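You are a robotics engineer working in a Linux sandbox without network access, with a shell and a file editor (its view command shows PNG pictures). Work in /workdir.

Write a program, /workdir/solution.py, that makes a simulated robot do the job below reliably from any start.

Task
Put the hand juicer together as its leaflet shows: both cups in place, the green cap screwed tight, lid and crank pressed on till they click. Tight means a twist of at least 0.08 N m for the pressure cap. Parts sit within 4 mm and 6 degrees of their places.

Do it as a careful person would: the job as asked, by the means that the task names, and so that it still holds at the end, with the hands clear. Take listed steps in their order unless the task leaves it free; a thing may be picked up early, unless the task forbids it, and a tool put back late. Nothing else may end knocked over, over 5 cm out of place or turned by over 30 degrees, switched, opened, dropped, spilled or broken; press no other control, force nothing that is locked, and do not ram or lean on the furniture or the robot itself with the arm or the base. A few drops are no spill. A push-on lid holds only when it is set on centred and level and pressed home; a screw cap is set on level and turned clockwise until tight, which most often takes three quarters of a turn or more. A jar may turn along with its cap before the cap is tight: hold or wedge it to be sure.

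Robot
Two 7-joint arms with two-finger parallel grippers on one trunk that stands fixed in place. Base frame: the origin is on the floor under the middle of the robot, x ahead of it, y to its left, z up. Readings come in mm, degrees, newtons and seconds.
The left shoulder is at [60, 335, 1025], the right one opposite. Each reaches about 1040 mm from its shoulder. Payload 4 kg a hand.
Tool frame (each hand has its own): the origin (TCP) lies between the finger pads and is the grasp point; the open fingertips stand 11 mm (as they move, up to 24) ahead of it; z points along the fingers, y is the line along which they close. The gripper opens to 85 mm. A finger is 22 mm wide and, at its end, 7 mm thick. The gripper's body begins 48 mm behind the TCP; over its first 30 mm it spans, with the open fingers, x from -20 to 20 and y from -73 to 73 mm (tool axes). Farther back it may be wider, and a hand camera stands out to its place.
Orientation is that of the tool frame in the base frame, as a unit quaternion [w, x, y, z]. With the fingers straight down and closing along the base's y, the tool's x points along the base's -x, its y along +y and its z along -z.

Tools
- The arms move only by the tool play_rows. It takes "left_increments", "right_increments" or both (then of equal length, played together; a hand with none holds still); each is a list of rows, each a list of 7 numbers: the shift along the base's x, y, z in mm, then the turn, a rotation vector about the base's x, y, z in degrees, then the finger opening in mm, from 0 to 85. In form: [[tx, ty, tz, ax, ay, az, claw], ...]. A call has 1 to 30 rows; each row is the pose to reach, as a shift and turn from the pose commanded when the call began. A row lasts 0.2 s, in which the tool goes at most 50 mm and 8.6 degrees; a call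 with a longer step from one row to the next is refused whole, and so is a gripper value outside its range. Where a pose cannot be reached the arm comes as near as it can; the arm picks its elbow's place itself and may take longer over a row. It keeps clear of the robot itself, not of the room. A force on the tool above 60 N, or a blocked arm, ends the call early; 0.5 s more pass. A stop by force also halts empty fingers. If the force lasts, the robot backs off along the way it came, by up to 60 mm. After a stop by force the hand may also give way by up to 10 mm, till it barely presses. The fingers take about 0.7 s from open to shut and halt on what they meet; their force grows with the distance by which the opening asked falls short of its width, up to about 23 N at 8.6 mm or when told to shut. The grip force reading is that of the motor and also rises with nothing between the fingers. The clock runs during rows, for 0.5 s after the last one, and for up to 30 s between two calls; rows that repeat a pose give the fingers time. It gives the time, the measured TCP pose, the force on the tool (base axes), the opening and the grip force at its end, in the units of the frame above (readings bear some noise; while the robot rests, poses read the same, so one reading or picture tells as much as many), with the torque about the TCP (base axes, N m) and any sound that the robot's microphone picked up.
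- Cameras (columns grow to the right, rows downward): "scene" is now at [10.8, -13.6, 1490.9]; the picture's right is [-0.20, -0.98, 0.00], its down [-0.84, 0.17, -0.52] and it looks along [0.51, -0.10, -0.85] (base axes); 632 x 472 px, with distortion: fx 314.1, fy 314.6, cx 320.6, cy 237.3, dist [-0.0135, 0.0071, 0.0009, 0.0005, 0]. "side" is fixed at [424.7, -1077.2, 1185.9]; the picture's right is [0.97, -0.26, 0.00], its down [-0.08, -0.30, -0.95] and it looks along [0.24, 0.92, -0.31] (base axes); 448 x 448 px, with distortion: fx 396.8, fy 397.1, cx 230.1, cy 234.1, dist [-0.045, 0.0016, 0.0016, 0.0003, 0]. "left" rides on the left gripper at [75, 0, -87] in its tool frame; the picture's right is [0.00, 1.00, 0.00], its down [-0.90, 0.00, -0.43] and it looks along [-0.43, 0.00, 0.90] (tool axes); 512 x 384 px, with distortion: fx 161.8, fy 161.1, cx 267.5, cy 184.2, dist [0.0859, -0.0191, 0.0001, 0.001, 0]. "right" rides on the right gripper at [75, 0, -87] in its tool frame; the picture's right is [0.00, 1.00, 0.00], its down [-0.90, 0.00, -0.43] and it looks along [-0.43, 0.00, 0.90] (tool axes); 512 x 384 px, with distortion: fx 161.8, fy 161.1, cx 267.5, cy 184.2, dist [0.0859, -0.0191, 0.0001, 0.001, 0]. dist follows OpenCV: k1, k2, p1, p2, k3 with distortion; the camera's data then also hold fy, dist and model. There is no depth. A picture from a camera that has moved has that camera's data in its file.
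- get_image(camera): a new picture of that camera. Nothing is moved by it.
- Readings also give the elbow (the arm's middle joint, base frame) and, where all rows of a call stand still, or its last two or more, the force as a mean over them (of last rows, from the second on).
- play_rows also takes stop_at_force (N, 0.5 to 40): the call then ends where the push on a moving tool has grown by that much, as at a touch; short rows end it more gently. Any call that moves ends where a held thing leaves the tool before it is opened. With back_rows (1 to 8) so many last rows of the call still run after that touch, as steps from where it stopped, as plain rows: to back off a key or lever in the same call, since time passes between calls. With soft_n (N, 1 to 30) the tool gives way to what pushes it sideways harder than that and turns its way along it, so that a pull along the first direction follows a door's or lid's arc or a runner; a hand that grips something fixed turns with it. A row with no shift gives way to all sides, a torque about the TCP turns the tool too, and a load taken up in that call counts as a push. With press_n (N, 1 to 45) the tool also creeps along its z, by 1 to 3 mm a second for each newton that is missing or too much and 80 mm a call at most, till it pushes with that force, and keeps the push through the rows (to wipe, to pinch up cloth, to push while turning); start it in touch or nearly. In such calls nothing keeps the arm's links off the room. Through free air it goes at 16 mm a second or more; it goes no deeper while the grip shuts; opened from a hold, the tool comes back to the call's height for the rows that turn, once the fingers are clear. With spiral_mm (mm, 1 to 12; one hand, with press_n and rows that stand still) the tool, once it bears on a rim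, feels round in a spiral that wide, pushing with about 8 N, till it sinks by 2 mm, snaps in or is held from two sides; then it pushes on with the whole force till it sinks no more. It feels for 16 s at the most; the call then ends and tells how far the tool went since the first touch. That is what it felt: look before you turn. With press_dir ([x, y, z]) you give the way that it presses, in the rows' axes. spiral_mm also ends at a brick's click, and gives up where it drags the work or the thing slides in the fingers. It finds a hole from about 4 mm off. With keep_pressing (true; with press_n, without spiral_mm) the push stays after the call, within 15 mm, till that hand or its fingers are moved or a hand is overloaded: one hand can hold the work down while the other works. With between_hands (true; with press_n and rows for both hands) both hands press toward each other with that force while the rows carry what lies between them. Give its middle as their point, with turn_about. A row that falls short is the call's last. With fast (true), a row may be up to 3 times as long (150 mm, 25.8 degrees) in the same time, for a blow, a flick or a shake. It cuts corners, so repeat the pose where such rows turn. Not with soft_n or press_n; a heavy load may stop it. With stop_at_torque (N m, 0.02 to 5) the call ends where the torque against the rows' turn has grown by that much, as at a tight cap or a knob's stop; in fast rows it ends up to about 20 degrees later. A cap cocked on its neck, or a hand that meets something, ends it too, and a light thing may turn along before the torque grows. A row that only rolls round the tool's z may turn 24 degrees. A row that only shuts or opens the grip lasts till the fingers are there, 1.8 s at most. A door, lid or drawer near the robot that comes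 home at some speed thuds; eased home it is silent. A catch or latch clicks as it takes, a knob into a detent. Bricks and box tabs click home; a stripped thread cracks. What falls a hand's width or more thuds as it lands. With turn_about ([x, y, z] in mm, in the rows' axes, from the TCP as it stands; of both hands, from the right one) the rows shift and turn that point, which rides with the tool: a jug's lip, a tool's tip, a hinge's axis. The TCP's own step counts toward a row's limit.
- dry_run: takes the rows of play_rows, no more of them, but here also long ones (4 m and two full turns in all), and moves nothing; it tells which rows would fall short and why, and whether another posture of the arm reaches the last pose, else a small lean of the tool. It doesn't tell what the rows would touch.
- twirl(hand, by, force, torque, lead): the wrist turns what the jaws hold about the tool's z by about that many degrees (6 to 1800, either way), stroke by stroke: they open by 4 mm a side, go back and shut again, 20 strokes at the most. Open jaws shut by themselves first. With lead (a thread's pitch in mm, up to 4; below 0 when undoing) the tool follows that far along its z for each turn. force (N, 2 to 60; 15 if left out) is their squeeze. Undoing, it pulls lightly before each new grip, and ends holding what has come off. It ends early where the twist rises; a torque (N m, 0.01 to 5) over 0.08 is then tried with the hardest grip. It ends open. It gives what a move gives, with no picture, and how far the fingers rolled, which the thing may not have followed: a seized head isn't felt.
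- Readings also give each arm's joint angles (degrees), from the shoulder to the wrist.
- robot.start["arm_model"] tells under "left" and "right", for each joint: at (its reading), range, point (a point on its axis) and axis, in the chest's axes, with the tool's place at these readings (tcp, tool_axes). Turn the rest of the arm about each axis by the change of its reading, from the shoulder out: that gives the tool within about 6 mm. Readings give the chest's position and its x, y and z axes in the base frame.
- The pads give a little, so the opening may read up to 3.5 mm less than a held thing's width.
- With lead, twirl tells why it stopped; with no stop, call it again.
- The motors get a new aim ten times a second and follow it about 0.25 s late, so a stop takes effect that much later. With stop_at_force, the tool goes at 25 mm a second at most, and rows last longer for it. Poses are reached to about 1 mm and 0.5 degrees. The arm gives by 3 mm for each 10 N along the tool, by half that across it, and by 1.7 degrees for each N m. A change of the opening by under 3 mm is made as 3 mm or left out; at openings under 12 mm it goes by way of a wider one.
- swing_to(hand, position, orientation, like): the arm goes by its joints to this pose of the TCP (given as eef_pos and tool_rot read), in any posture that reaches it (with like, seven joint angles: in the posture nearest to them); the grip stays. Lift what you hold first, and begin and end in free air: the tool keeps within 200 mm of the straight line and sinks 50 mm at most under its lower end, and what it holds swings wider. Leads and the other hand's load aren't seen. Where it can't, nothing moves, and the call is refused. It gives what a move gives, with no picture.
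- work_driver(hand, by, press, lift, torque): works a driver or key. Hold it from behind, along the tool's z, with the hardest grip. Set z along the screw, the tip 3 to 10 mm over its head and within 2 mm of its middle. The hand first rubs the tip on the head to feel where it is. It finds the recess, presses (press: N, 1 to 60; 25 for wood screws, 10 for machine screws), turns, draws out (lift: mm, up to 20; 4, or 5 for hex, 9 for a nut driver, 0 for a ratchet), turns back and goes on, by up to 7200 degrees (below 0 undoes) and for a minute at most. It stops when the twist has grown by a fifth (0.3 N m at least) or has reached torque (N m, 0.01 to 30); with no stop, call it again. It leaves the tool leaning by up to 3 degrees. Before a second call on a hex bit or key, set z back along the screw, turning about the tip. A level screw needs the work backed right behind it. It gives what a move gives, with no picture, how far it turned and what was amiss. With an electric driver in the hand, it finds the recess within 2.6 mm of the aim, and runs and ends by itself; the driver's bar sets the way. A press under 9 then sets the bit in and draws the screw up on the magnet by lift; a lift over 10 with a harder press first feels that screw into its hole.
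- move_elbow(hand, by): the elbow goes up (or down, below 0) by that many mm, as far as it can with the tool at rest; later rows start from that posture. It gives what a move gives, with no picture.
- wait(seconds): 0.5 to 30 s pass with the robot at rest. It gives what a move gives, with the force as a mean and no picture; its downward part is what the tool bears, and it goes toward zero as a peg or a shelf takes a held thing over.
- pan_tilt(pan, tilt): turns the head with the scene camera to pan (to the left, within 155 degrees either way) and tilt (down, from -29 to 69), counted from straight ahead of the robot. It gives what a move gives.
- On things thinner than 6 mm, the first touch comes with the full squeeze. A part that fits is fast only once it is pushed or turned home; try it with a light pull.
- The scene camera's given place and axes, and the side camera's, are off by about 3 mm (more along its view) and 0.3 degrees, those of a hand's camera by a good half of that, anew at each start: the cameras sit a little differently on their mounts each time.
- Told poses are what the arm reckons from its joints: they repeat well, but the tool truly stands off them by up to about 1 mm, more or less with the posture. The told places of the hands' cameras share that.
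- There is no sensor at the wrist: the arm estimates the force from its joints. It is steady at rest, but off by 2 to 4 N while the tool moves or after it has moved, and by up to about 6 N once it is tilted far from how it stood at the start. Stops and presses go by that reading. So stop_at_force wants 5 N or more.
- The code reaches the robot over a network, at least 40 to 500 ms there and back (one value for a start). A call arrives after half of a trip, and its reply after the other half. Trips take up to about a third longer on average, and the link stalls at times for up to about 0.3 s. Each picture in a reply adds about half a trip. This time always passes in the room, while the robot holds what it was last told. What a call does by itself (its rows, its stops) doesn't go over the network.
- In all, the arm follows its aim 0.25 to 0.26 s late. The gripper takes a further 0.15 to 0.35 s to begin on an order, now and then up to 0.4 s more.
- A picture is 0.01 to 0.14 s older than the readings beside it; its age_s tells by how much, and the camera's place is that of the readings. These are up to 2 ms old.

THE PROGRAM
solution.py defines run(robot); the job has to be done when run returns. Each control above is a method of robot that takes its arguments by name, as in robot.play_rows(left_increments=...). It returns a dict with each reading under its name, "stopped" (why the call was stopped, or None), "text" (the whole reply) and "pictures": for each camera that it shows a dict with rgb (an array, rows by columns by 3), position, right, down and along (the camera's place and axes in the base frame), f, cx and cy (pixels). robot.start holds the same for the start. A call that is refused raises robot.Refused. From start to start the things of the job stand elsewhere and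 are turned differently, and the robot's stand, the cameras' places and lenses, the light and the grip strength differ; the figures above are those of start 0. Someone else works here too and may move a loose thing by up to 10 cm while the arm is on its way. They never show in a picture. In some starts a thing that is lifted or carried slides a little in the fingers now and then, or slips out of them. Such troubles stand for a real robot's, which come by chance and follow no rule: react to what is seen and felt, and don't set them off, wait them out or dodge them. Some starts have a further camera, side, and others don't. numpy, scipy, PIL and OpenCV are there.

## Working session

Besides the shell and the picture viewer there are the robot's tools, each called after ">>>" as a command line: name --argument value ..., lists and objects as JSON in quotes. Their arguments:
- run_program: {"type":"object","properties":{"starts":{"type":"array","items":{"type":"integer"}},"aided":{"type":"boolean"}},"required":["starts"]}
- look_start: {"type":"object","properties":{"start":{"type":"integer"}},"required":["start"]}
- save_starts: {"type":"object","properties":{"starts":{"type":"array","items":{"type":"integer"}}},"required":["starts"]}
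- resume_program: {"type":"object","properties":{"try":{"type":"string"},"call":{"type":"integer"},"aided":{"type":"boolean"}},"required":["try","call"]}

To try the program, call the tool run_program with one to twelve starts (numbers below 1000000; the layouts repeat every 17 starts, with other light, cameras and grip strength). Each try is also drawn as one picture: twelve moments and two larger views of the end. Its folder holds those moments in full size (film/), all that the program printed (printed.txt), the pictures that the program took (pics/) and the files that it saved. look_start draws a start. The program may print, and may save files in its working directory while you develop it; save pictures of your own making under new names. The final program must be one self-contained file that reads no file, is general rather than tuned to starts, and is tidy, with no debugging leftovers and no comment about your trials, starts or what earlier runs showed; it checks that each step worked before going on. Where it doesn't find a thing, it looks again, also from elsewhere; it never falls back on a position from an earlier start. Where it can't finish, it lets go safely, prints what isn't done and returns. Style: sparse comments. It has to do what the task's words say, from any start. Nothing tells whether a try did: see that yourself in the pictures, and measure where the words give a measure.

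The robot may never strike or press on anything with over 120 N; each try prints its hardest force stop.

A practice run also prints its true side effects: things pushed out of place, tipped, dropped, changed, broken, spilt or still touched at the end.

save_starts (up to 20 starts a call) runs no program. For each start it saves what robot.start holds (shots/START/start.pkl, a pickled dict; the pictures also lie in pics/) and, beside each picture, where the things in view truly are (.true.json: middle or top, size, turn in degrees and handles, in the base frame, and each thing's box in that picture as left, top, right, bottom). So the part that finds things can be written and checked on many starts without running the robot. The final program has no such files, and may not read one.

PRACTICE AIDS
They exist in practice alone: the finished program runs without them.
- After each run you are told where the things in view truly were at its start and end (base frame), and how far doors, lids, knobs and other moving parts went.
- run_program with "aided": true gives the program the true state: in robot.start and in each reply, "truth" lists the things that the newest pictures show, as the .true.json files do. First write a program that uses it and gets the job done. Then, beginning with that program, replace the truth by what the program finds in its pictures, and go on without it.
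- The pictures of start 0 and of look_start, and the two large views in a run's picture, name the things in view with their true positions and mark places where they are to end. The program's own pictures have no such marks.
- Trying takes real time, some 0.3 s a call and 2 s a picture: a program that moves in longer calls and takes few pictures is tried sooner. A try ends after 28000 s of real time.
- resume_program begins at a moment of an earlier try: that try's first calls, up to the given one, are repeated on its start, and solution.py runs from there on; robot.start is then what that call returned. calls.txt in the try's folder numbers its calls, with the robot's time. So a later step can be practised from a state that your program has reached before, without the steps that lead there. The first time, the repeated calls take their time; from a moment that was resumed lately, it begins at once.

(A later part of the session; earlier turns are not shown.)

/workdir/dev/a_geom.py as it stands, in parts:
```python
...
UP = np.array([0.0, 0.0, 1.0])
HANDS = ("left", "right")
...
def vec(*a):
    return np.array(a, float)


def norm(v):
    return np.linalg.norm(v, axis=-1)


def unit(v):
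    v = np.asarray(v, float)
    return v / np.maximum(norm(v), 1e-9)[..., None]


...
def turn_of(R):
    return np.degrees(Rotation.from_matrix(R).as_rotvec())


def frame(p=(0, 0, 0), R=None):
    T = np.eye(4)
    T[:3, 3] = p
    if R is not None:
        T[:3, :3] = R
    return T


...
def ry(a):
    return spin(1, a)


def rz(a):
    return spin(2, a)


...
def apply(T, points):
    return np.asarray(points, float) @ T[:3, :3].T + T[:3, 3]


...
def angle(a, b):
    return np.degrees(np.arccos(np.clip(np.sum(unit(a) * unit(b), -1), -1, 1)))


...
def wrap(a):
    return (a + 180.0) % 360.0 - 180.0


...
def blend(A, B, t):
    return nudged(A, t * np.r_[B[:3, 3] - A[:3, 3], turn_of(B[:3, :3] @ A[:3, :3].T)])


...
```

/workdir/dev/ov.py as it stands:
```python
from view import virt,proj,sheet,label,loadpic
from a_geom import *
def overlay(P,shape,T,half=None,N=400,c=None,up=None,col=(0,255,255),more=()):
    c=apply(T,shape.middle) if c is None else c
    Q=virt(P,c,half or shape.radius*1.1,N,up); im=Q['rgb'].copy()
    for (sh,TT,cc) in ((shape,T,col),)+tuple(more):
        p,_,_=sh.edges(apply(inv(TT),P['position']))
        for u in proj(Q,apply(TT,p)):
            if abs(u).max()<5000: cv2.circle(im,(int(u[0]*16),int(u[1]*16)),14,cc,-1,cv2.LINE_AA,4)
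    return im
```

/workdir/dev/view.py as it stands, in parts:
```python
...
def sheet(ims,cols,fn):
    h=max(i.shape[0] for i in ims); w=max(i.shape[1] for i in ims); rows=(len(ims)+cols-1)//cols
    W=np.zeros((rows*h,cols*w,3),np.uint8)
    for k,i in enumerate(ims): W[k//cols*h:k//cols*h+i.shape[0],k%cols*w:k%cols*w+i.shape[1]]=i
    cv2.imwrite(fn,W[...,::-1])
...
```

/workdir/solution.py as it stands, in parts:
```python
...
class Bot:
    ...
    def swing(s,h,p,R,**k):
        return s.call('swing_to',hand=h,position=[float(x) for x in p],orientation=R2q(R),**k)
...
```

View /workdir/pics/a.png

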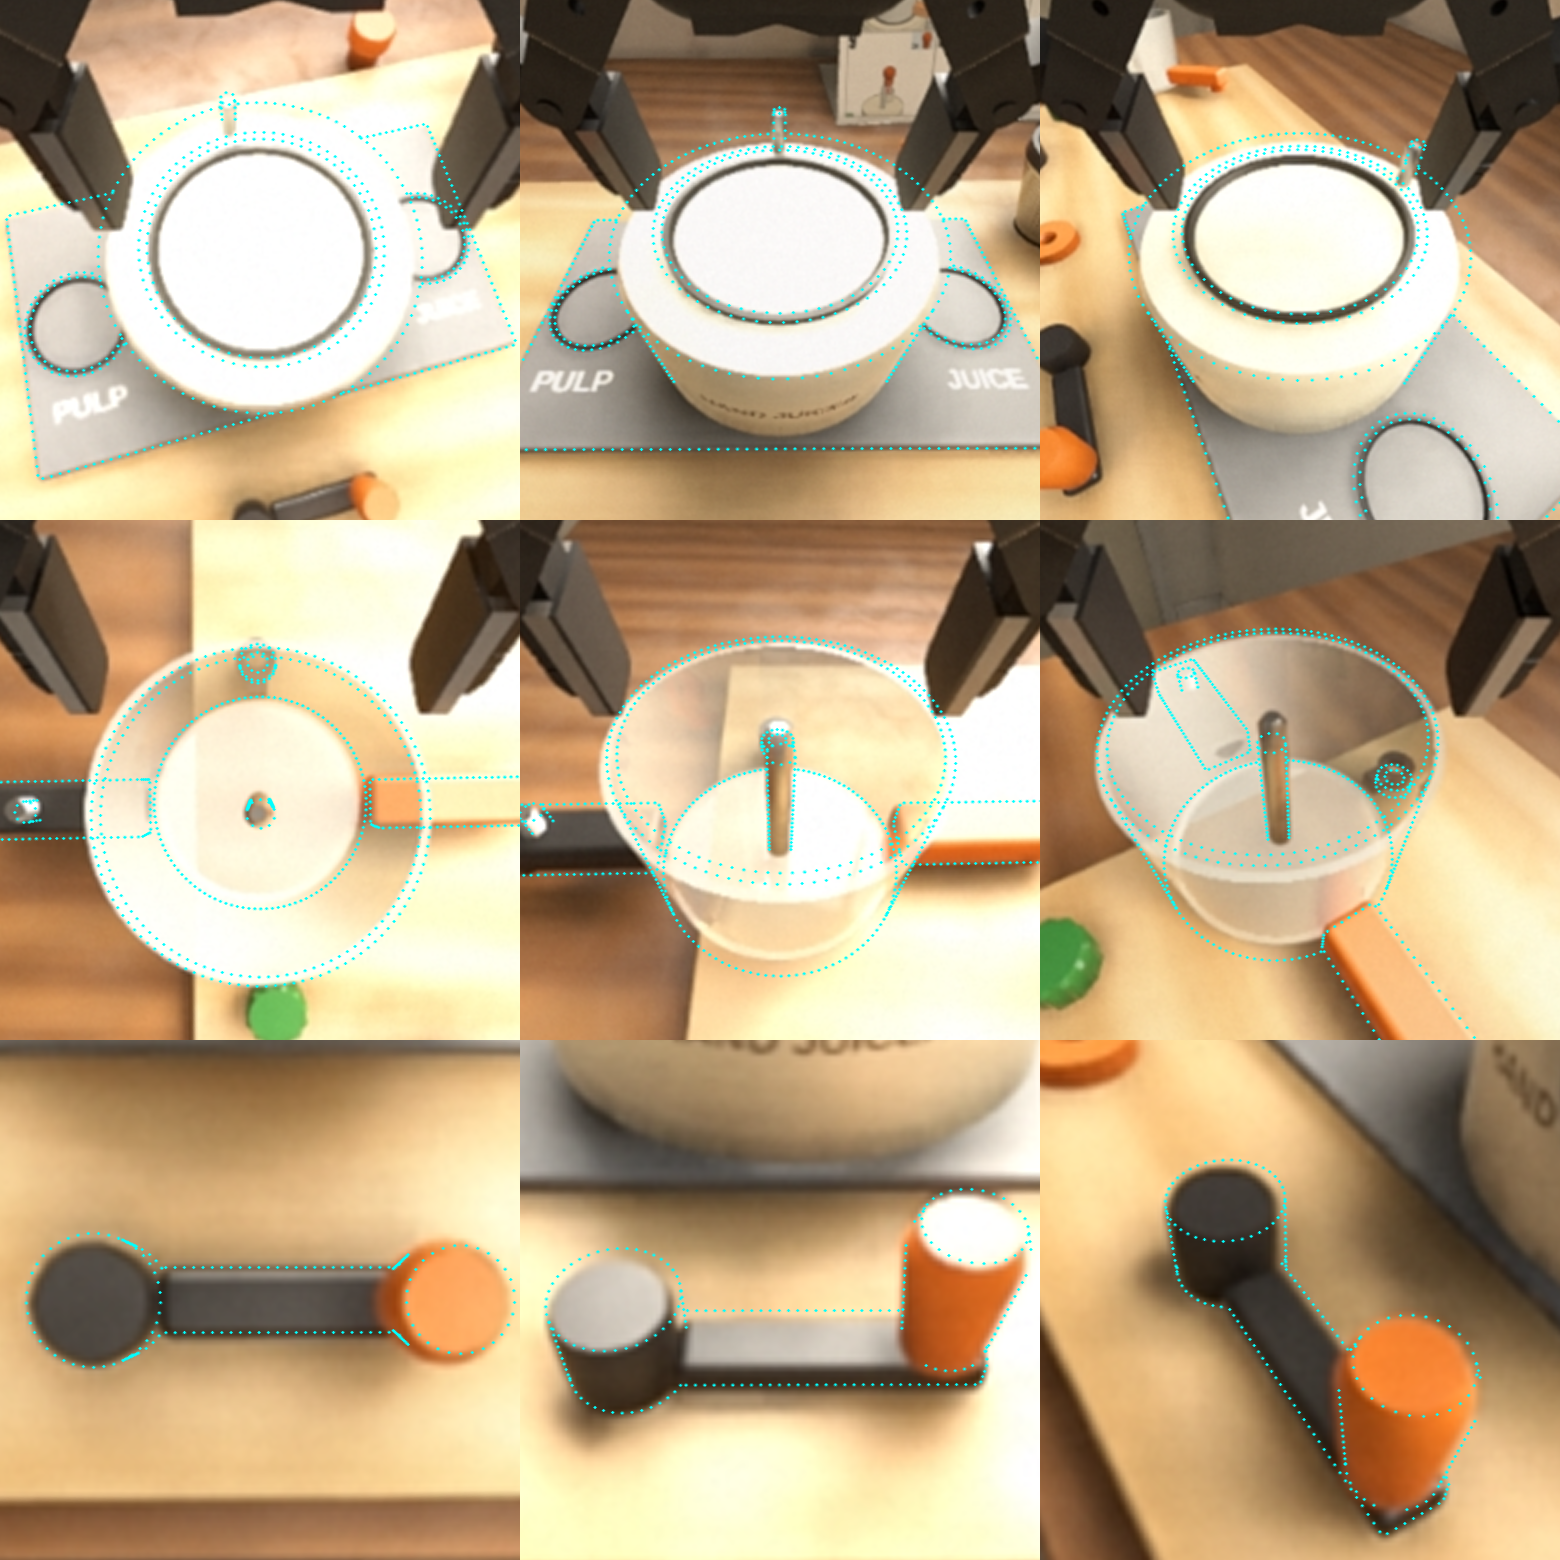

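```bash
cd /workdir; cat > dev/d_arm.py <<'E'


# ---------------------------------------------------------------- arms

UPPER_ARM, FOREARM, WRIST_TO_TCP = 420.8, 314.3, 309.5
DOWN = frame(R=np.diag([-1.0, 1.0, -1.0]))
LENS = frame((75, 0, -87), ry(-25.5)[:3, :3] @ rz(90)[:3, :3])


def pointing(p, yaw=0.0, lean=0.0):
    """A tool pose whose camera looks toward the heading yaw, with the fingers swung that way by lean."""
    return frame(p) @ rz(yaw) @ ry(-lean) @ DOWN


class Arm:
    def __init__(self, rig, side):
        self.rig, self.side = rig, side
        self.sign = 1 if side == "left" else -1
        self.shoulder = vec(*rig.now["chest position"]) + rig.robot.start["arm_model"][side]["point"][1]
        self.grip = 85.0

    def read(self, name):
        return self.rig.now[self.side + "_" + name]

    @property
    def pose(self):
        w, x, y, z = self.read("tool_rot")
        return frame(self.read("eef_pos"), Rotation.from_quat([x, y, z, w]).as_matrix())

    def links(self, p, z):
        """Elbow and wrist for a tool at p that points along z, and how far the arm is stretched."""
        wrist = p - WRIST_TO_TCP * z
        reach = norm(wrist - self.shoulder)
        along, d = (wrist - self.shoulder) / reach, min(reach, UPPER_ARM + FOREARM - 1)
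        a = (UPPER_ARM ** 2 - FOREARM ** 2 + d * d) / (2 * d)
        up = unit(UP - along * along[2])
        out = 0.94 * up + 0.34 * self.sign * np.cross(up, along)
        return self.shoulder + along * a + out * np.sqrt(max(UPPER_ARM ** 2 - a * a, 0)), wrist, reach

    def posture(self, T):
        """Stretch in mm, wrist bend and wrist roll in degrees."""
        x, z = T[:3, 0], T[:3, 2]
        elbow, wrist, reach = self.links(T[:3, 3], z)
        fore = unit(wrist - elbow)
        return reach, angle(fore, z), np.degrees(np.arctan2(np.cross(fore, x) @ z, fore @ x))

    def rolled(self, p, z, roll):
        elbow, wrist, _ = self.links(p, z)
        y = unit(np.cross(z, wrist - elbow))
        return frame(p, np.c_[np.cross(y, z), y, z]) @ rz(roll)


def paced(start, poses, step=45.0, swing=8.0):
    """Rows that pass evenly through poses, no longer than step and swing."""
    knots = [start] + list(poses)
    cost = np.cumsum([0] + [max(d / step, a / swing, 1e-6) for d, a in map(apart, knots, knots[1:])])
    rows = []
    for c in np.linspace(0, cost[-1], int(np.ceil(cost[-1])) + 1)[1:]:
        i = min(np.searchsorted(cost, c), len(knots) - 1)
        rows.append(blend(knots[i - 1], knots[i], (c - cost[i - 1]) / (cost[i] - cost[i - 1])))
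    return rows


class Rig:
    def __init__(self, robot):
        self.robot, self.now = robot, robot.start
        self.arms = [Arm(self, side) for side in HANDS]

    def call(self, name, **options):
        self.now = getattr(self.robot, name)(**options)
        return self.now

    def play(self, paths, **options):
        """Moves the arms through their rows of poses; returns why it was stopped, if it was."""
        count = max(map(len, paths.values()))
        starts = {arm: arm.pose for arm in paths}
        for first in range(0, count, 30):
            rows = {}
            for arm, path in paths.items():
                A, part = starts[arm], [path[min(i, len(path) - 1)] for i in range(first, min(count, first + 30))]
                rows[arm.side + "_increments"] = [
                    np.r_[T[:3, 3] - A[:3, 3], turn_of(T[:3, :3] @ A[:3, :3].T), arm.grip].tolist() for T in part]
                starts[arm] = part[-1]
            if self.call("play_rows", **rows, **options)["stopped"]:
                break
        return self.now["stopped"]
E
cat > dev/e4.py <<'E'
import pickle
def run(robot):
    rig=Rig(robot); log=[]
    def way(arm,B):
        A=arm.pose; r0=arm.sign*arm.read('joint angles')[6]; rm=arm.posture(A)[2]; r0=r0+wrap(rm-r0); r1=arm.posture(B)[2]
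        return paced(A,[arm.rolled(A[:3,3]*(1-t)+B[:3,3]*t,unit(A[:3,2]*(1-t)+B[:3,2]*t),r0*(1-t)+r1*t) for t in np.linspace(0,1,13)[1:]])
    def shot(arm,tag):
        r=robot.get_image(camera=arm.side); log.append((tag,arm.side,r['pictures'][arm.side],arm.pose,arm.read('opening'),r.get('truth')))
        J=arm.read('joint angles'); e,_,_=arm.links(arm.pose[:3,3],arm.pose[:3,2])
        log[-1]+=((rig.now['time'],J,np.round(arm.posture(arm.pose)),np.round(vec(*arm.read('elbow'))-e)),)
    def cam(p,yaw,lean):
        T=pointing((0,0,0),yaw,lean); return frame(vec(*p)-apply(T,LENS[:3,3]))@T
    tr=robot.start['truth']; tr=tr['things'] if isinstance(tr,dict) else tr
    S=vec(*[t for t in tr if t['name']=='juicer stand'][0]['centre'])
    for x,y,yaw in ((520,140,180),(740,140,180),(740,400,180),(520,400,180)):
        rig.play({a:way(a,cam((x,a.sign*y,1035),yaw,-12)) for a in rig.arms})
        for a in rig.arms: shot(a,'survey')
    rig.call('pan_tilt',pan=0,tilt=50)
    r=robot.get_image(camera='scene'); log.append(('survey','scene',r['pictures']['scene'],None,None,r.get('truth'),None))
    for a in rig.arms:
        home=a.pose
        for yaw in (a.sign*90,-a.sign*90):
            rig.play({a:way(a,pointing((S[0]-20,S[1],960),yaw,0))}); shot(a,'stand')
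        if a.sign>0: rig.play({a:way(a,pointing((450,400,1000),-90,0))})
    pickle.dump(log,open('log.pkl','wb'))
E
cat dev/a_geom.py dev/d_arm.py dev/e4.py > solution.py; python3 -c "
import sys; sys.path.insert(0,'.')
from solution import *
print(np.round(LENS,3))
"
```

```text
[[  0.     -0.903  -0.431  75.   ]
 [  1.      0.      0.      0.   ]
 [  0.     -0.431   0.903 -87.   ]
 [  0.      0.      0.      1.   ]]
```

>>> run_program --starts '[17,20]' --aided true

```text
start 17: the program ran to its end; ended at 37 s after 23 calls; force stops 0; side effects: none; picture: runs/005_start17/film.png
truly, at the start (base frame, mm): juicer stand middle [650.0, -94.0, 804.0], turned -91.0 degrees; juice cup middle [547.0, -334.0, 784.0], turned -165.0 degrees; juicer bowl middle [745.0, 275.0, 792.0], turned -17.0 degrees; seal ring middle [512.0, -7.0, 756.0], turned -4.0 degrees; auger middle [486.0, -423.0, 823.0], turned -156.0 degrees; strainer middle [825.0, -375.0, 781.0], turned 2.0 degrees; pulp cup middle [487.0, 117.0, 784.0], turned -12.0 degrees; pusher middle [477.0, -260.0, 773.0], turned 78.0 degrees; juicer lid middle [649.0, -479.0, 779.0], turned -80.0 degrees; crank middle [483.0, -103.0, 764.0], turned 121.0 degrees; pressure cap middle [796.0, 55.0, 761.0], turned 175.0 degrees; juicer board middle [630.0, -94.0, 748.0], turned -91.0 degrees
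truly, at the end (base frame, mm): juicer stand middle [650.0, -94.0, 804.0], turned -91.0 degrees; juice cup middle [547.0, -334.0, 784.0], turned -165.0 degrees; juicer bowl middle [745.0, 275.0, 792.0], turned -17.0 degrees; seal ring middle [512.0, -7.0, 756.0], turned -4.0 degrees; auger middle [486.0, -423.0, 823.0], turned -156.0 degrees; strainer middle [825.0, -375.0, 781.0], turned 2.0 degrees; pulp cup middle [487.0, 117.0, 784.0], turned -12.0 degrees; pusher middle [477.0, -260.0, 773.0], turned 78.0 degrees; juicer lid middle [649.0, -479.0, 779.0], turned -80.0 degrees; crank middle [483.0, -103.0, 764.0], turned 121.0 degrees; pressure cap middle [796.0, 55.0, 761.0], turned 175.0 degrees; juicer board middle [630.0, -94.0, 748.0], turned -91.0 degrees

start 20: the program ran to its end; ended at 40 s after 23 calls; force stops 0; side effects: none; picture: runs/005_start20/film.png
truly, at the start (base frame, mm): juicer stand middle [494.0, -13.0, 804.0], turned -90.0 degrees; juice cup middle [708.0, -153.0, 767.0], turned 105.0 degrees; juicer bowl middle [499.0, 339.0, 792.0], turned -170.0 degrees; seal ring middle [665.0, -77.0, 744.0], turned 115.0 degrees; auger middle [491.0, -234.0, 823.0], turned 161.0 degrees; strainer middle [707.0, -286.0, 775.0], turned -110.0 degrees; pulp cup middle [313.0, 196.0, 784.0], turned -157.0 degrees; pusher middle [353.0, -72.0, 773.0], turned 121.0 degrees; juicer lid middle [430.0, -432.0, 778.0], turned -132.0 degrees; crank middle [349.0, 60.0, 765.0], turned -64.0 degrees; pressure cap middle [661.0, 157.0, 755.0], turned -93.0 degrees; juicer board middle [474.0, -13.0, 748.0], turned -90.0 degrees
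truly, at the end (base frame, mm): juicer stand middle [494.0, -13.0, 804.0], turned -90.0 degrees; juice cup middle [708.0, -153.0, 767.0], turned 105.0 degrees; juicer bowl middle [499.0, 339.0, 792.0], turned -170.0 degrees; seal ring middle [665.0, -77.0, 744.0], turned 115.0 degrees; auger middle [491.0, -234.0, 823.0], turned 161.0 degrees; strainer middle [707.0, -286.0, 775.0], turned -110.0 degrees; pulp cup middle [313.0, 196.0, 784.0], turned -157.0 degrees; pusher middle [353.0, -72.0, 773.0], turned 121.0 degrees; juicer lid middle [430.0, -432.0, 778.0], turned -132.0 degrees; crank middle [349.0, 60.0, 765.0], turned -64.0 degrees; pressure cap middle [661.0, 157.0, 755.0], turned -93.0 degrees; juicer board middle [474.0, -13.0, 748.0], turned -90.0 degrees
```

```bash
cd /workdir; python3 -c "
import sys; sys.path.insert(0,'dev')
from view import *
f=sorted(glob.glob('runs/*start20/log.pkl'))[-1]
log=pickle.load(open(f,'rb'))
for l in log: print(l[0],l[1],l[6])
sheet([l[2]['rgb'][:384,60:572] if l[1]=='scene' else l[2]['rgb'] for l in log[:12]],4,'pics/a.png')
"
```

```text
survey left (5.3, [33.2, 18.8, 5.8, 107.5, 5.1, 43.4, -31.6], array([446.,  50., -58.]), array([-58., -86.,  16.]))
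survey right (5.3, [26.3, 19.1, -3.5, 107.2, 10.2, 43.9, -36.1], array([447.,  50.,  58.]), array([-50.,  72.,  16.]))
survey left (7.9, [20.8, 43.6, 4.6, 63.6, 0.4, 61.2, -17.9], array([629.,  65., -34.]), array([-27., -67.,  11.]))
survey right (7.9, [16.9, 44.0, -3.2, 62.9, 6.6, 62.0, -21.5], array([631.,  65.,  33.]), array([-20.,  49.,  12.]))
survey left (10.5, [-6.6, 39.8, 1.2, 70.9, -2.9, 57.2, 9.1], array([601.,  59.,  -7.]), array([  3., -71.,  11.]))
survey right (10.5, [-10.2, 40.1, -5.8, 70.5, 3.1, 57.6, 4.9], array([603.,  60.,   8.]), array([ 1., 53., 11.]))
survey left (13.7, [-11.5, 14.1, 0.2, 114.5, -3.5, 39.6, 14.1], array([406.,  43., -15.]), array([  9., -99.,  15.]))
survey right (13.7, [-18.3, 14.5, -7.9, 114.2, -0.4, 39.6, 10.8], array([408.,  43.,  15.]), array([ 7., 87., 14.]))
survey scene None
stand left (19.9, [26.4, 37.0, -24.1, 73.3, 15.0, 72.7, 39.0], array([594.,  74.,  36.]), array([-8., -7.,  5.]))
stand left (26.3, [50.2, 35.2, 19.2, 74.6, -11.6, 72.0, -120.6], array([ 593.,   74., -144.]), array([-76., -85.,  10.]))
stand right (34.0, [19.1, 36.3, -32.1, 77.4, 19.3, 71.5, 37.8], array([578.,  72., -38.]), array([ 4., -3.,  0.]))
stand right (39.6, [44.5, 32.6, 12.6, 78.3, -7.6, 69.8, -121.4], array([579.,  72., 142.]), array([-65.,  78.,  13.]))
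```

View /workdir/pics/a.png

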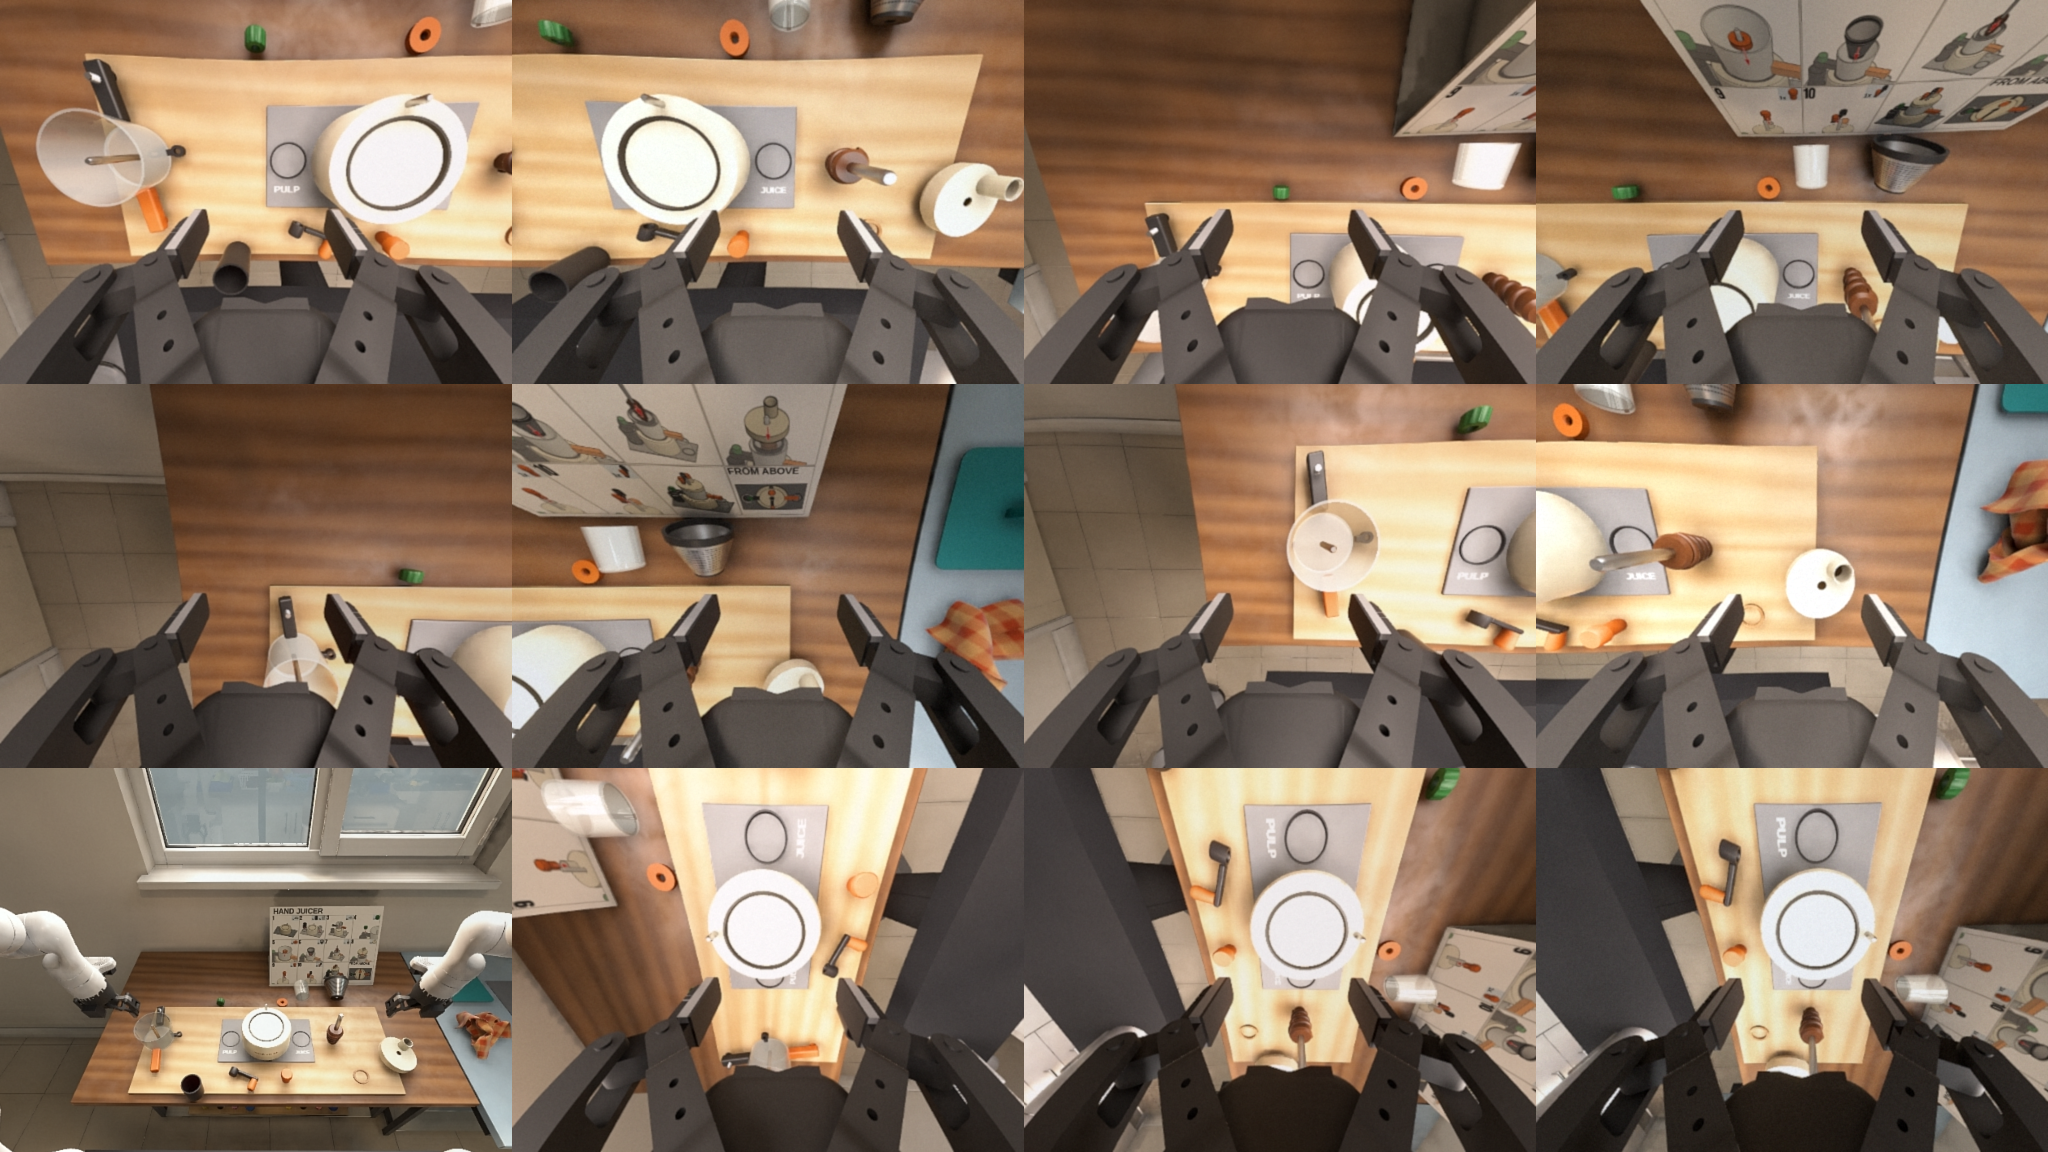

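```bash
cd /workdir; python3 - <<'E'
s=open('dev/e4.py').read()
a=s.index("    for x,y,yaw in ((520"); b=s.index("    for a in rig.arms:\n        home")
s=s[:a]+'''    rig.play({a:way(a,cam((540,a.sign*430,1035),180,-12)) for a in rig.arms})
    rig.call('pan_tilt',pan=0,tilt=50)
    r=robot.get_image(camera='scene'); log.append(('survey','scene',r['pictures']['scene'],None,None,r.get('truth'),None))
    for x,y in ((-70,370),(-70,130),(130,130),(130,370)):
        rig.play({a:way(a,cam((S[0]+x,S[1]+a.sign*y,1035),180,-12)) for a in rig.arms})
        for a in rig.arms: shot(a,'survey')
'''+s[b:]
open('dev/e4.py','w').write(s)
E
cat dev/a_geom.py dev/d_arm.py dev/e4.py > solution.py
```

```text
(no output)
```

>>> run_program --starts '[34,35,36,37,38,39,40,41,42]' --aided true

```text
start 34: the program ran to its end; ended at 44 s after 24 calls; force stops 0; side effects: none; picture: runs/006_start34/film.png
truly, at the start (base frame, mm): juicer stand middle [650.0, -94.0, 804.0], turned -91.0 degrees; juice cup middle [547.0, -334.0, 784.0], turned -165.0 degrees; juicer bowl middle [745.0, 275.0, 792.0], turned -17.0 degrees; seal ring middle [512.0, -7.0, 756.0], turned -4.0 degrees; auger middle [486.0, -423.0, 823.0], turned -156.0 degrees; strainer middle [825.0, -375.0, 781.0], turned 2.0 degrees; pulp cup middle [487.0, 117.0, 784.0], turned -12.0 degrees; pusher middle [477.0, -260.0, 773.0], turned 78.0 degrees; juicer lid middle [649.0, -479.0, 779.0], turned -80.0 degrees; crank middle [483.0, -103.0, 764.0], turned 121.0 degrees; pressure cap middle [796.0, 55.0, 761.0], turned 175.0 degrees; juicer board middle [630.0, -94.0, 748.0], turned -91.0 degrees
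truly, at the end (base frame, mm): juicer stand middle [650.0, -94.0, 804.0], turned -91.0 degrees; juice cup middle [547.0, -334.0, 784.0], turned -165.0 degrees; juicer bowl middle [745.0, 275.0, 792.0], turned -17.0 degrees; seal ring middle [512.0, -7.0, 756.0], turned -4.0 degrees; auger middle [486.0, -423.0, 823.0], turned -156.0 degrees; strainer middle [825.0, -375.0, 781.0], turned 2.0 degrees; pulp cup middle [487.0, 117.0, 784.0], turned -12.0 degrees; pusher middle [477.0, -260.0, 773.0], turned 78.0 degrees; juicer lid middle [649.0, -479.0, 779.0], turned -80.0 degrees; crank middle [483.0, -103.0, 764.0], turned 121.0 degrees; pressure cap middle [796.0, 55.0, 761.0], turned 175.0 degrees; juicer board middle [630.0, -94.0, 748.0], turned -91.0 degrees

start 35: the program ran to its end; ended at 38 s after 24 calls; force stops 0; side effects: none; picture: runs/006_start35/film.png
truly, at the start (base frame, mm): juicer stand middle [660.0, -59.0, 804.0], turned -94.0 degrees; juice cup middle [768.0, -346.0, 784.0], turned 63.0 degrees; juicer bowl middle [617.0, 344.0, 792.0], turned -84.0 degrees; seal ring middle [679.0, 152.0, 756.0], turned 122.0 degrees; auger middle [488.0, -138.0, 823.0], turned -75.0 degrees; strainer middle [830.0, -258.0, 775.0], turned 50.0 degrees; pulp cup middle [518.0, 117.0, 784.0], turned 90.0 degrees; pusher middle [579.0, -264.0, 773.0], turned -136.0 degrees; juicer lid middle [580.0, -385.0, 779.0], turned 107.0 degrees; crank middle [489.0, -42.0, 764.0], turned 18.0 degrees; pressure cap middle [799.0, 53.0, 761.0], turned 60.0 degrees; juicer board middle [640.0, -57.0, 748.0], turned -94.0 degrees
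truly, at the end (base frame, mm): juicer stand middle [660.0, -59.0, 804.0], turned -94.0 degrees; juice cup middle [768.0, -346.0, 784.0], turned 63.0 degrees; juicer bowl middle [617.0, 344.0, 792.0], turned -84.0 degrees; seal ring middle [679.0, 152.0, 756.0], turned 122.0 degrees; auger middle [488.0, -138.0, 823.0], turned -75.0 degrees; strainer middle [830.0, -258.0, 775.0], turned 50.0 degrees; pulp cup middle [518.0, 117.0, 784.0], turned 90.0 degrees; pusher middle [579.0, -264.0, 773.0], turned -136.0 degrees; juicer lid middle [580.0, -385.0, 779.0], turned 107.0 degrees; crank middle [489.0, -42.0, 764.0], turned 18.0 degrees; pressure cap middle [799.0, 53.0, 761.0], turned 60.0 degrees; juicer board middle [640.0, -57.0, 748.0], turned -94.0 degrees; juicer leaflet middle [1005.0, -295.0, 873.0], turned -85.0 degrees

start 36: the program ran to its end; ended at 45 s after 24 calls; force stops 0; side effects: none; picture: runs/006_start36/film.png
truly, at the start (base frame, mm): juicer stand middle [617.0, -75.0, 804.0], turned -91.0 degrees; juice cup middle [570.0, -409.0, 784.0], turned -82.0 degrees; juicer bowl middle [517.0, 289.0, 792.0], turned -94.0 degrees; seal ring middle [470.0, 104.0, 756.0], turned -142.0 degrees; auger middle [431.0, -403.0, 823.0], turned 48.0 degrees; strainer middle [687.0, -297.0, 788.0], turned -91.0 degrees; pulp cup middle [474.0, -110.0, 784.0], turned -90.0 degrees; pusher middle [738.0, -117.0, 773.0], turned 102.0 degrees; juicer lid middle [702.0, -438.0, 779.0], turned -96.0 degrees; crank middle [631.0, 111.0, 765.0], turned 48.0 degrees; pressure cap middle [755.0, 171.0, 761.0], turned -122.0 degrees; juicer board middle [597.0, -74.0, 748.0], turned -91.0 degrees
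truly, at the end (base frame, mm): juicer stand middle [617.0, -75.0, 804.0], turned -91.0 degrees; juice cup middle [570.0, -409.0, 784.0], turned -82.0 degrees; juicer bowl middle [517.0, 289.0, 792.0], turned -94.0 degrees; seal ring middle [470.0, 104.0, 756.0], turned -142.0 degrees; auger middle [431.0, -403.0, 823.0], turned 48.0 degrees; strainer middle [687.0, -297.0, 788.0], turned -91.0 degrees; pulp cup middle [474.0, -110.0, 784.0], turned -90.0 degrees; pusher middle [738.0, -117.0, 773.0], turned 102.0 degrees; juicer lid middle [702.0, -438.0, 779.0], turned -96.0 degrees; crank middle [631.0, 111.0, 765.0], turned 48.0 degrees; pressure cap middle [755.0, 171.0, 761.0], turned -122.0 degrees; juicer board middle [597.0, -74.0, 748.0], turned -91.0 degrees; juicer leaflet middle [932.0, -185.0, 873.0], turned -88.0 degrees

start 37: the program ran to its end; ended at 41 s after 24 calls; force stops 0; side effects: none; picture: runs/006_start37/film.png
truly, at the start (base frame, mm): juicer stand middle [494.0, -13.0, 804.0], turned -90.0 degrees; juice cup middle [708.0, -153.0, 767.0], turned 105.0 degrees; juicer bowl middle [498.0, 339.0, 792.0], turned -170.0 degrees; seal ring middle [665.0, -77.0, 744.0], turned 115.0 degrees; auger middle [492.0, -234.0, 823.0], turned 161.0 degrees; strainer middle [707.0, -286.0, 775.0], turned -109.0 degrees; pulp cup middle [313.0, 196.0, 784.0], turned -157.0 degrees; pusher middle [353.0, -72.0, 773.0], turned 121.0 degrees; juicer lid middle [430.0, -432.0, 778.0], turned -132.0 degrees; crank middle [349.0, 60.0, 765.0], turned -64.0 degrees; pressure cap middle [661.0, 158.0, 755.0], turned -93.0 degrees; juicer board middle [474.0, -13.0, 748.0], turned -90.0 degrees
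truly, at the end (base frame, mm): juicer stand middle [494.0, -13.0, 804.0], turned -90.0 degrees; juice cup middle [708.0, -153.0, 767.0], turned 105.0 degrees; juicer bowl middle [498.0, 339.0, 792.0], turned -170.0 degrees; seal ring middle [665.0, -77.0, 744.0], turned 115.0 degrees; auger middle [492.0, -234.0, 823.0], turned 161.0 degrees; strainer middle [707.0, -286.0, 775.0], turned -109.0 degrees; pulp cup middle [313.0, 196.0, 784.0], turned -157.0 degrees; pusher middle [353.0, -72.0, 773.0], turned 121.0 degrees; juicer lid middle [430.0, -432.0, 778.0], turned -132.0 degrees; crank middle [349.0, 60.0, 765.0], turned -64.0 degrees; pressure cap middle [661.0, 158.0, 755.0], turned -93.0 degrees; juicer board middle [474.0, -13.0, 748.0], turned -90.0 degrees

start 38: the program ran to its end; ended at 40 s after 24 calls; force stops 0; side effects: none; picture: runs/006_start38/film.png
truly, at the start (base frame, mm): juicer stand middle [509.0, 94.0, 804.0], turned -91.0 degrees; juice cup middle [330.0, -91.0, 784.0], turned 81.0 degrees; juicer bowl middle [556.0, 502.0, 792.0], turned 3.0 degrees; seal ring middle [377.0, -5.0, 756.0], turned -1.0 degrees; auger middle [412.0, -158.0, 823.0], turned 8.0 degrees; strainer middle [704.0, -171.0, 775.0], turned 57.0 degrees; pulp cup middle [426.0, 302.0, 784.0], turned -107.0 degrees; pusher middle [651.0, 144.0, 773.0], turned -59.0 degrees; juicer lid middle [536.0, -277.0, 779.0], turned 162.0 degrees; crank middle [660.0, 47.0, 758.0], turned -21.0 degrees; pressure cap middle [563.0, 361.0, 761.0], turned -47.0 degrees; juicer board middle [489.0, 94.0, 748.0], turned -91.0 degrees
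truly, at the end (base frame, mm): juicer stand middle [509.0, 94.0, 804.0], turned -91.0 degrees; juice cup middle [330.0, -91.0, 784.0], turned 81.0 degrees; juicer bowl middle [556.0, 502.0, 792.0], turned 3.0 degrees; seal ring middle [377.0, -5.0, 756.0], turned -1.0 degrees; auger middle [412.0, -158.0, 823.0], turned 8.0 degrees; strainer middle [704.0, -171.0, 775.0], turned 57.0 degrees; pulp cup middle [426.0, 302.0, 784.0], turned -107.0 degrees; pusher middle [651.0, 144.0, 773.0], turned -59.0 degrees; juicer lid middle [536.0, -277.0, 779.0], turned 162.0 degrees; crank middle [660.0, 47.0, 758.0], turned -21.0 degrees; pressure cap middle [563.0, 361.0, 761.0], turned -47.0 degrees; juicer board middle [489.0, 94.0, 748.0], turned -91.0 degrees

start 39: the program ran to its end; ended at 42 s after 24 calls; force stops 0; side effects: none; picture: runs/006_start39/film.png
truly, at the start (base frame, mm): juicer stand middle [644.0, -48.0, 804.0], turned -90.0 degrees; juice cup middle [610.0, -263.0, 784.0], turned -141.0 degrees; juicer bowl middle [639.0, 285.0, 792.0], turned 6.0 degrees; seal ring middle [474.0, 68.0, 756.0], turned 147.0 degrees; auger middle [500.0, -297.0, 823.0], turned -70.0 degrees; strainer middle [757.0, -287.0, 788.0], turned 6.0 degrees; pulp cup middle [502.0, 151.0, 784.0], turned -90.0 degrees; pusher middle [501.0, -198.0, 773.0], turned -94.0 degrees; juicer lid middle [627.0, -386.0, 779.0], turned -90.0 degrees; crank middle [499.0, -47.0, 765.0], turned 131.0 degrees; pressure cap middle [631.0, 168.0, 761.0], turned 122.0 degrees; juicer board middle [624.0, -48.0, 748.0], turned -90.0 degrees
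truly, at the end (base frame, mm): juicer stand middle [644.0, -48.0, 804.0], turned -90.0 degrees; juice cup middle [610.0, -263.0, 784.0], turned -141.0 degrees; juicer bowl middle [639.0, 285.0, 792.0], turned 6.0 degrees; seal ring middle [474.0, 68.0, 756.0], turned 147.0 degrees; auger middle [500.0, -297.0, 823.0], turned -70.0 degrees; strainer middle [757.0, -287.0, 788.0], turned 6.0 degrees; pulp cup middle [502.0, 151.0, 784.0], turned -90.0 degrees; pusher middle [501.0, -198.0, 773.0], turned -94.0 degrees; juicer lid middle [627.0, -386.0, 779.0], turned -90.0 degrees; crank middle [499.0, -47.0, 765.0], turned 131.0 degrees; pressure cap middle [631.0, 168.0, 761.0], turned 122.0 degrees; juicer board middle [624.0, -48.0, 748.0], turned -90.0 degrees

start 40: the program ran to its end; ended at 36 s after 24 calls; force stops 0; side effects: none; picture: runs/006_start40/film.png
truly, at the start (base frame, mm): juicer stand middle [514.0, 96.0, 804.0], turned -88.0 degrees; juice cup middle [472.0, -115.0, 784.0], turned 4.0 degrees; juicer bowl middle [451.0, 479.0, 792.0], turned 57.0 degrees; seal ring middle [320.0, 209.0, 754.0], turned -156.0 degrees; auger middle [344.0, -24.0, 823.0], turned 147.0 degrees; strainer middle [659.0, -141.0, 788.0], turned -77.0 degrees; pulp cup middle [649.0, 330.0, 784.0], turned -73.0 degrees; pusher middle [376.0, -270.0, 773.0], turned -78.0 degrees; juicer lid middle [487.0, -310.0, 779.0], turned -83.0 degrees; crank middle [355.0, 272.0, 765.0], turned 41.0 degrees; pressure cap middle [531.0, 282.0, 761.0], turned -10.0 degrees; juicer board middle [494.0, 95.0, 748.0], turned -88.0 degrees
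truly, at the end (base frame, mm): juicer stand middle [514.0, 96.0, 804.0], turned -88.0 degrees; juice cup middle [472.0, -115.0, 784.0], turned 4.0 degrees; juicer bowl middle [451.0, 479.0, 792.0], turned 57.0 degrees; seal ring middle [320.0, 209.0, 754.0], turned -156.0 degrees; auger middle [344.0, -24.0, 823.0], turned 147.0 degrees; strainer middle [659.0, -141.0, 788.0], turned -77.0 degrees; pulp cup middle [649.0, 330.0, 784.0], turned -73.0 degrees; pusher middle [376.0, -270.0, 773.0], turned -78.0 degrees; juicer lid middle [487.0, -310.0, 779.0], turned -83.0 degrees; crank middle [355.0, 272.0, 765.0], turned 41.0 degrees; pressure cap middle [531.0, 282.0, 761.0], turned -10.0 degrees; juicer board middle [494.0, 95.0, 748.0], turned -88.0 degrees

start 41: the program ran to its end; ended at 39 s after 24 calls; force stops 0; side effects: none; picture: runs/006_start41/film.png
truly, at the start (base frame, mm): juicer stand middle [569.0, -112.0, 804.0], turned -88.0 degrees; juice cup middle [407.0, -256.0, 784.0], turned -63.0 degrees; juicer bowl middle [552.0, 279.0, 792.0], turned -62.0 degrees; seal ring middle [388.0, -24.0, 756.0], turned 69.0 degrees; auger middle [401.0, -424.0, 823.0], turned 137.0 degrees; strainer middle [702.0, -376.0, 788.0], turned -113.0 degrees; pulp cup middle [421.0, 83.0, 784.0], turned -88.0 degrees; pusher middle [463.0, -507.0, 773.0], turned 160.0 degrees; juicer lid middle [553.0, -381.0, 779.0], turned -2.0 degrees; crank middle [362.0, 67.0, 757.0], turned -170.0 degrees; pressure cap middle [709.0, -132.0, 761.0], turned 116.0 degrees; juicer board middle [549.0, -113.0, 748.0], turned -88.0 degrees
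truly, at the end (base frame, mm): juicer stand middle [569.0, -112.0, 804.0], turned -88.0 degrees; juice cup middle [407.0, -256.0, 784.0], turned -63.0 degrees; juicer bowl middle [552.0, 279.0, 792.0], turned -62.0 degrees; seal ring middle [388.0, -24.0, 756.0], turned 69.0 degrees; auger middle [401.0, -424.0, 823.0], turned 137.0 degrees; strainer middle [702.0, -376.0, 788.0], turned -113.0 degrees; pulp cup middle [421.0, 83.0, 784.0], turned -88.0 degrees; pusher middle [463.0, -507.0, 773.0], turned 160.0 degrees; juicer lid middle [553.0, -381.0, 779.0], turned -2.0 degrees; crank middle [362.0, 67.0, 757.0], turned -170.0 degrees; pressure cap middle [709.0, -132.0, 761.0], turned 116.0 degrees; juicer board middle [549.0, -113.0, 748.0], turned -88.0 degrees

start 42: the program ran to its end; ended at 34 s after 24 calls; force stops 0; side effects: none; picture: runs/006_start42/film.png
truly, at the start (base frame, mm): juicer stand middle [572.0, 29.0, 804.0], turned -86.0 degrees; juice cup middle [342.0, -253.0, 767.0], turned -86.0 degrees; juicer bowl middle [465.0, 365.0, 792.0], turned 16.0 degrees; seal ring middle [425.0, 130.0, 756.0], turned -86.0 degrees; auger middle [447.0, -369.0, 823.0], turned 123.0 degrees; strainer middle [660.0, -186.0, 788.0], turned -86.0 degrees; pulp cup middle [420.0, 220.0, 784.0], turned -86.0 degrees; pusher middle [693.0, 93.0, 773.0], turned 169.0 degrees; juicer lid middle [642.0, -352.0, 779.0], turned 151.0 degrees; crank middle [409.0, -50.0, 764.0], turned 127.0 degrees; pressure cap middle [607.0, 242.0, 761.0], turned -10.0 degrees; juicer board middle [552.0, 28.0, 748.0], turned -86.0 degrees
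truly, at the end (base frame, mm): juicer stand middle [572.0, 29.0, 804.0], turned -86.0 degrees; juice cup middle [342.0, -253.0, 767.0], turned -86.0 degrees; juicer bowl middle [465.0, 365.0, 792.0], turned 16.0 degrees; seal ring middle [425.0, 130.0, 756.0], turned -86.0 degrees; auger middle [447.0, -369.0, 823.0], turned 123.0 degrees; strainer middle [660.0, -186.0, 788.0], turned -86.0 degrees; pulp cup middle [420.0, 220.0, 784.0], turned -86.0 degrees; pusher middle [693.0, 93.0, 773.0], turned 169.0 degrees; juicer lid middle [642.0, -352.0, 779.0], turned 151.0 degrees; crank middle [409.0, -50.0, 764.0], turned 127.0 degrees; pressure cap middle [607.0, 242.0, 761.0], turned -10.0 degrees; juicer board middle [552.0, 28.0, 748.0], turned -86.0 degrees; juicer leaflet middle [874.0, -237.0, 873.0], turned -94.0 degrees
```

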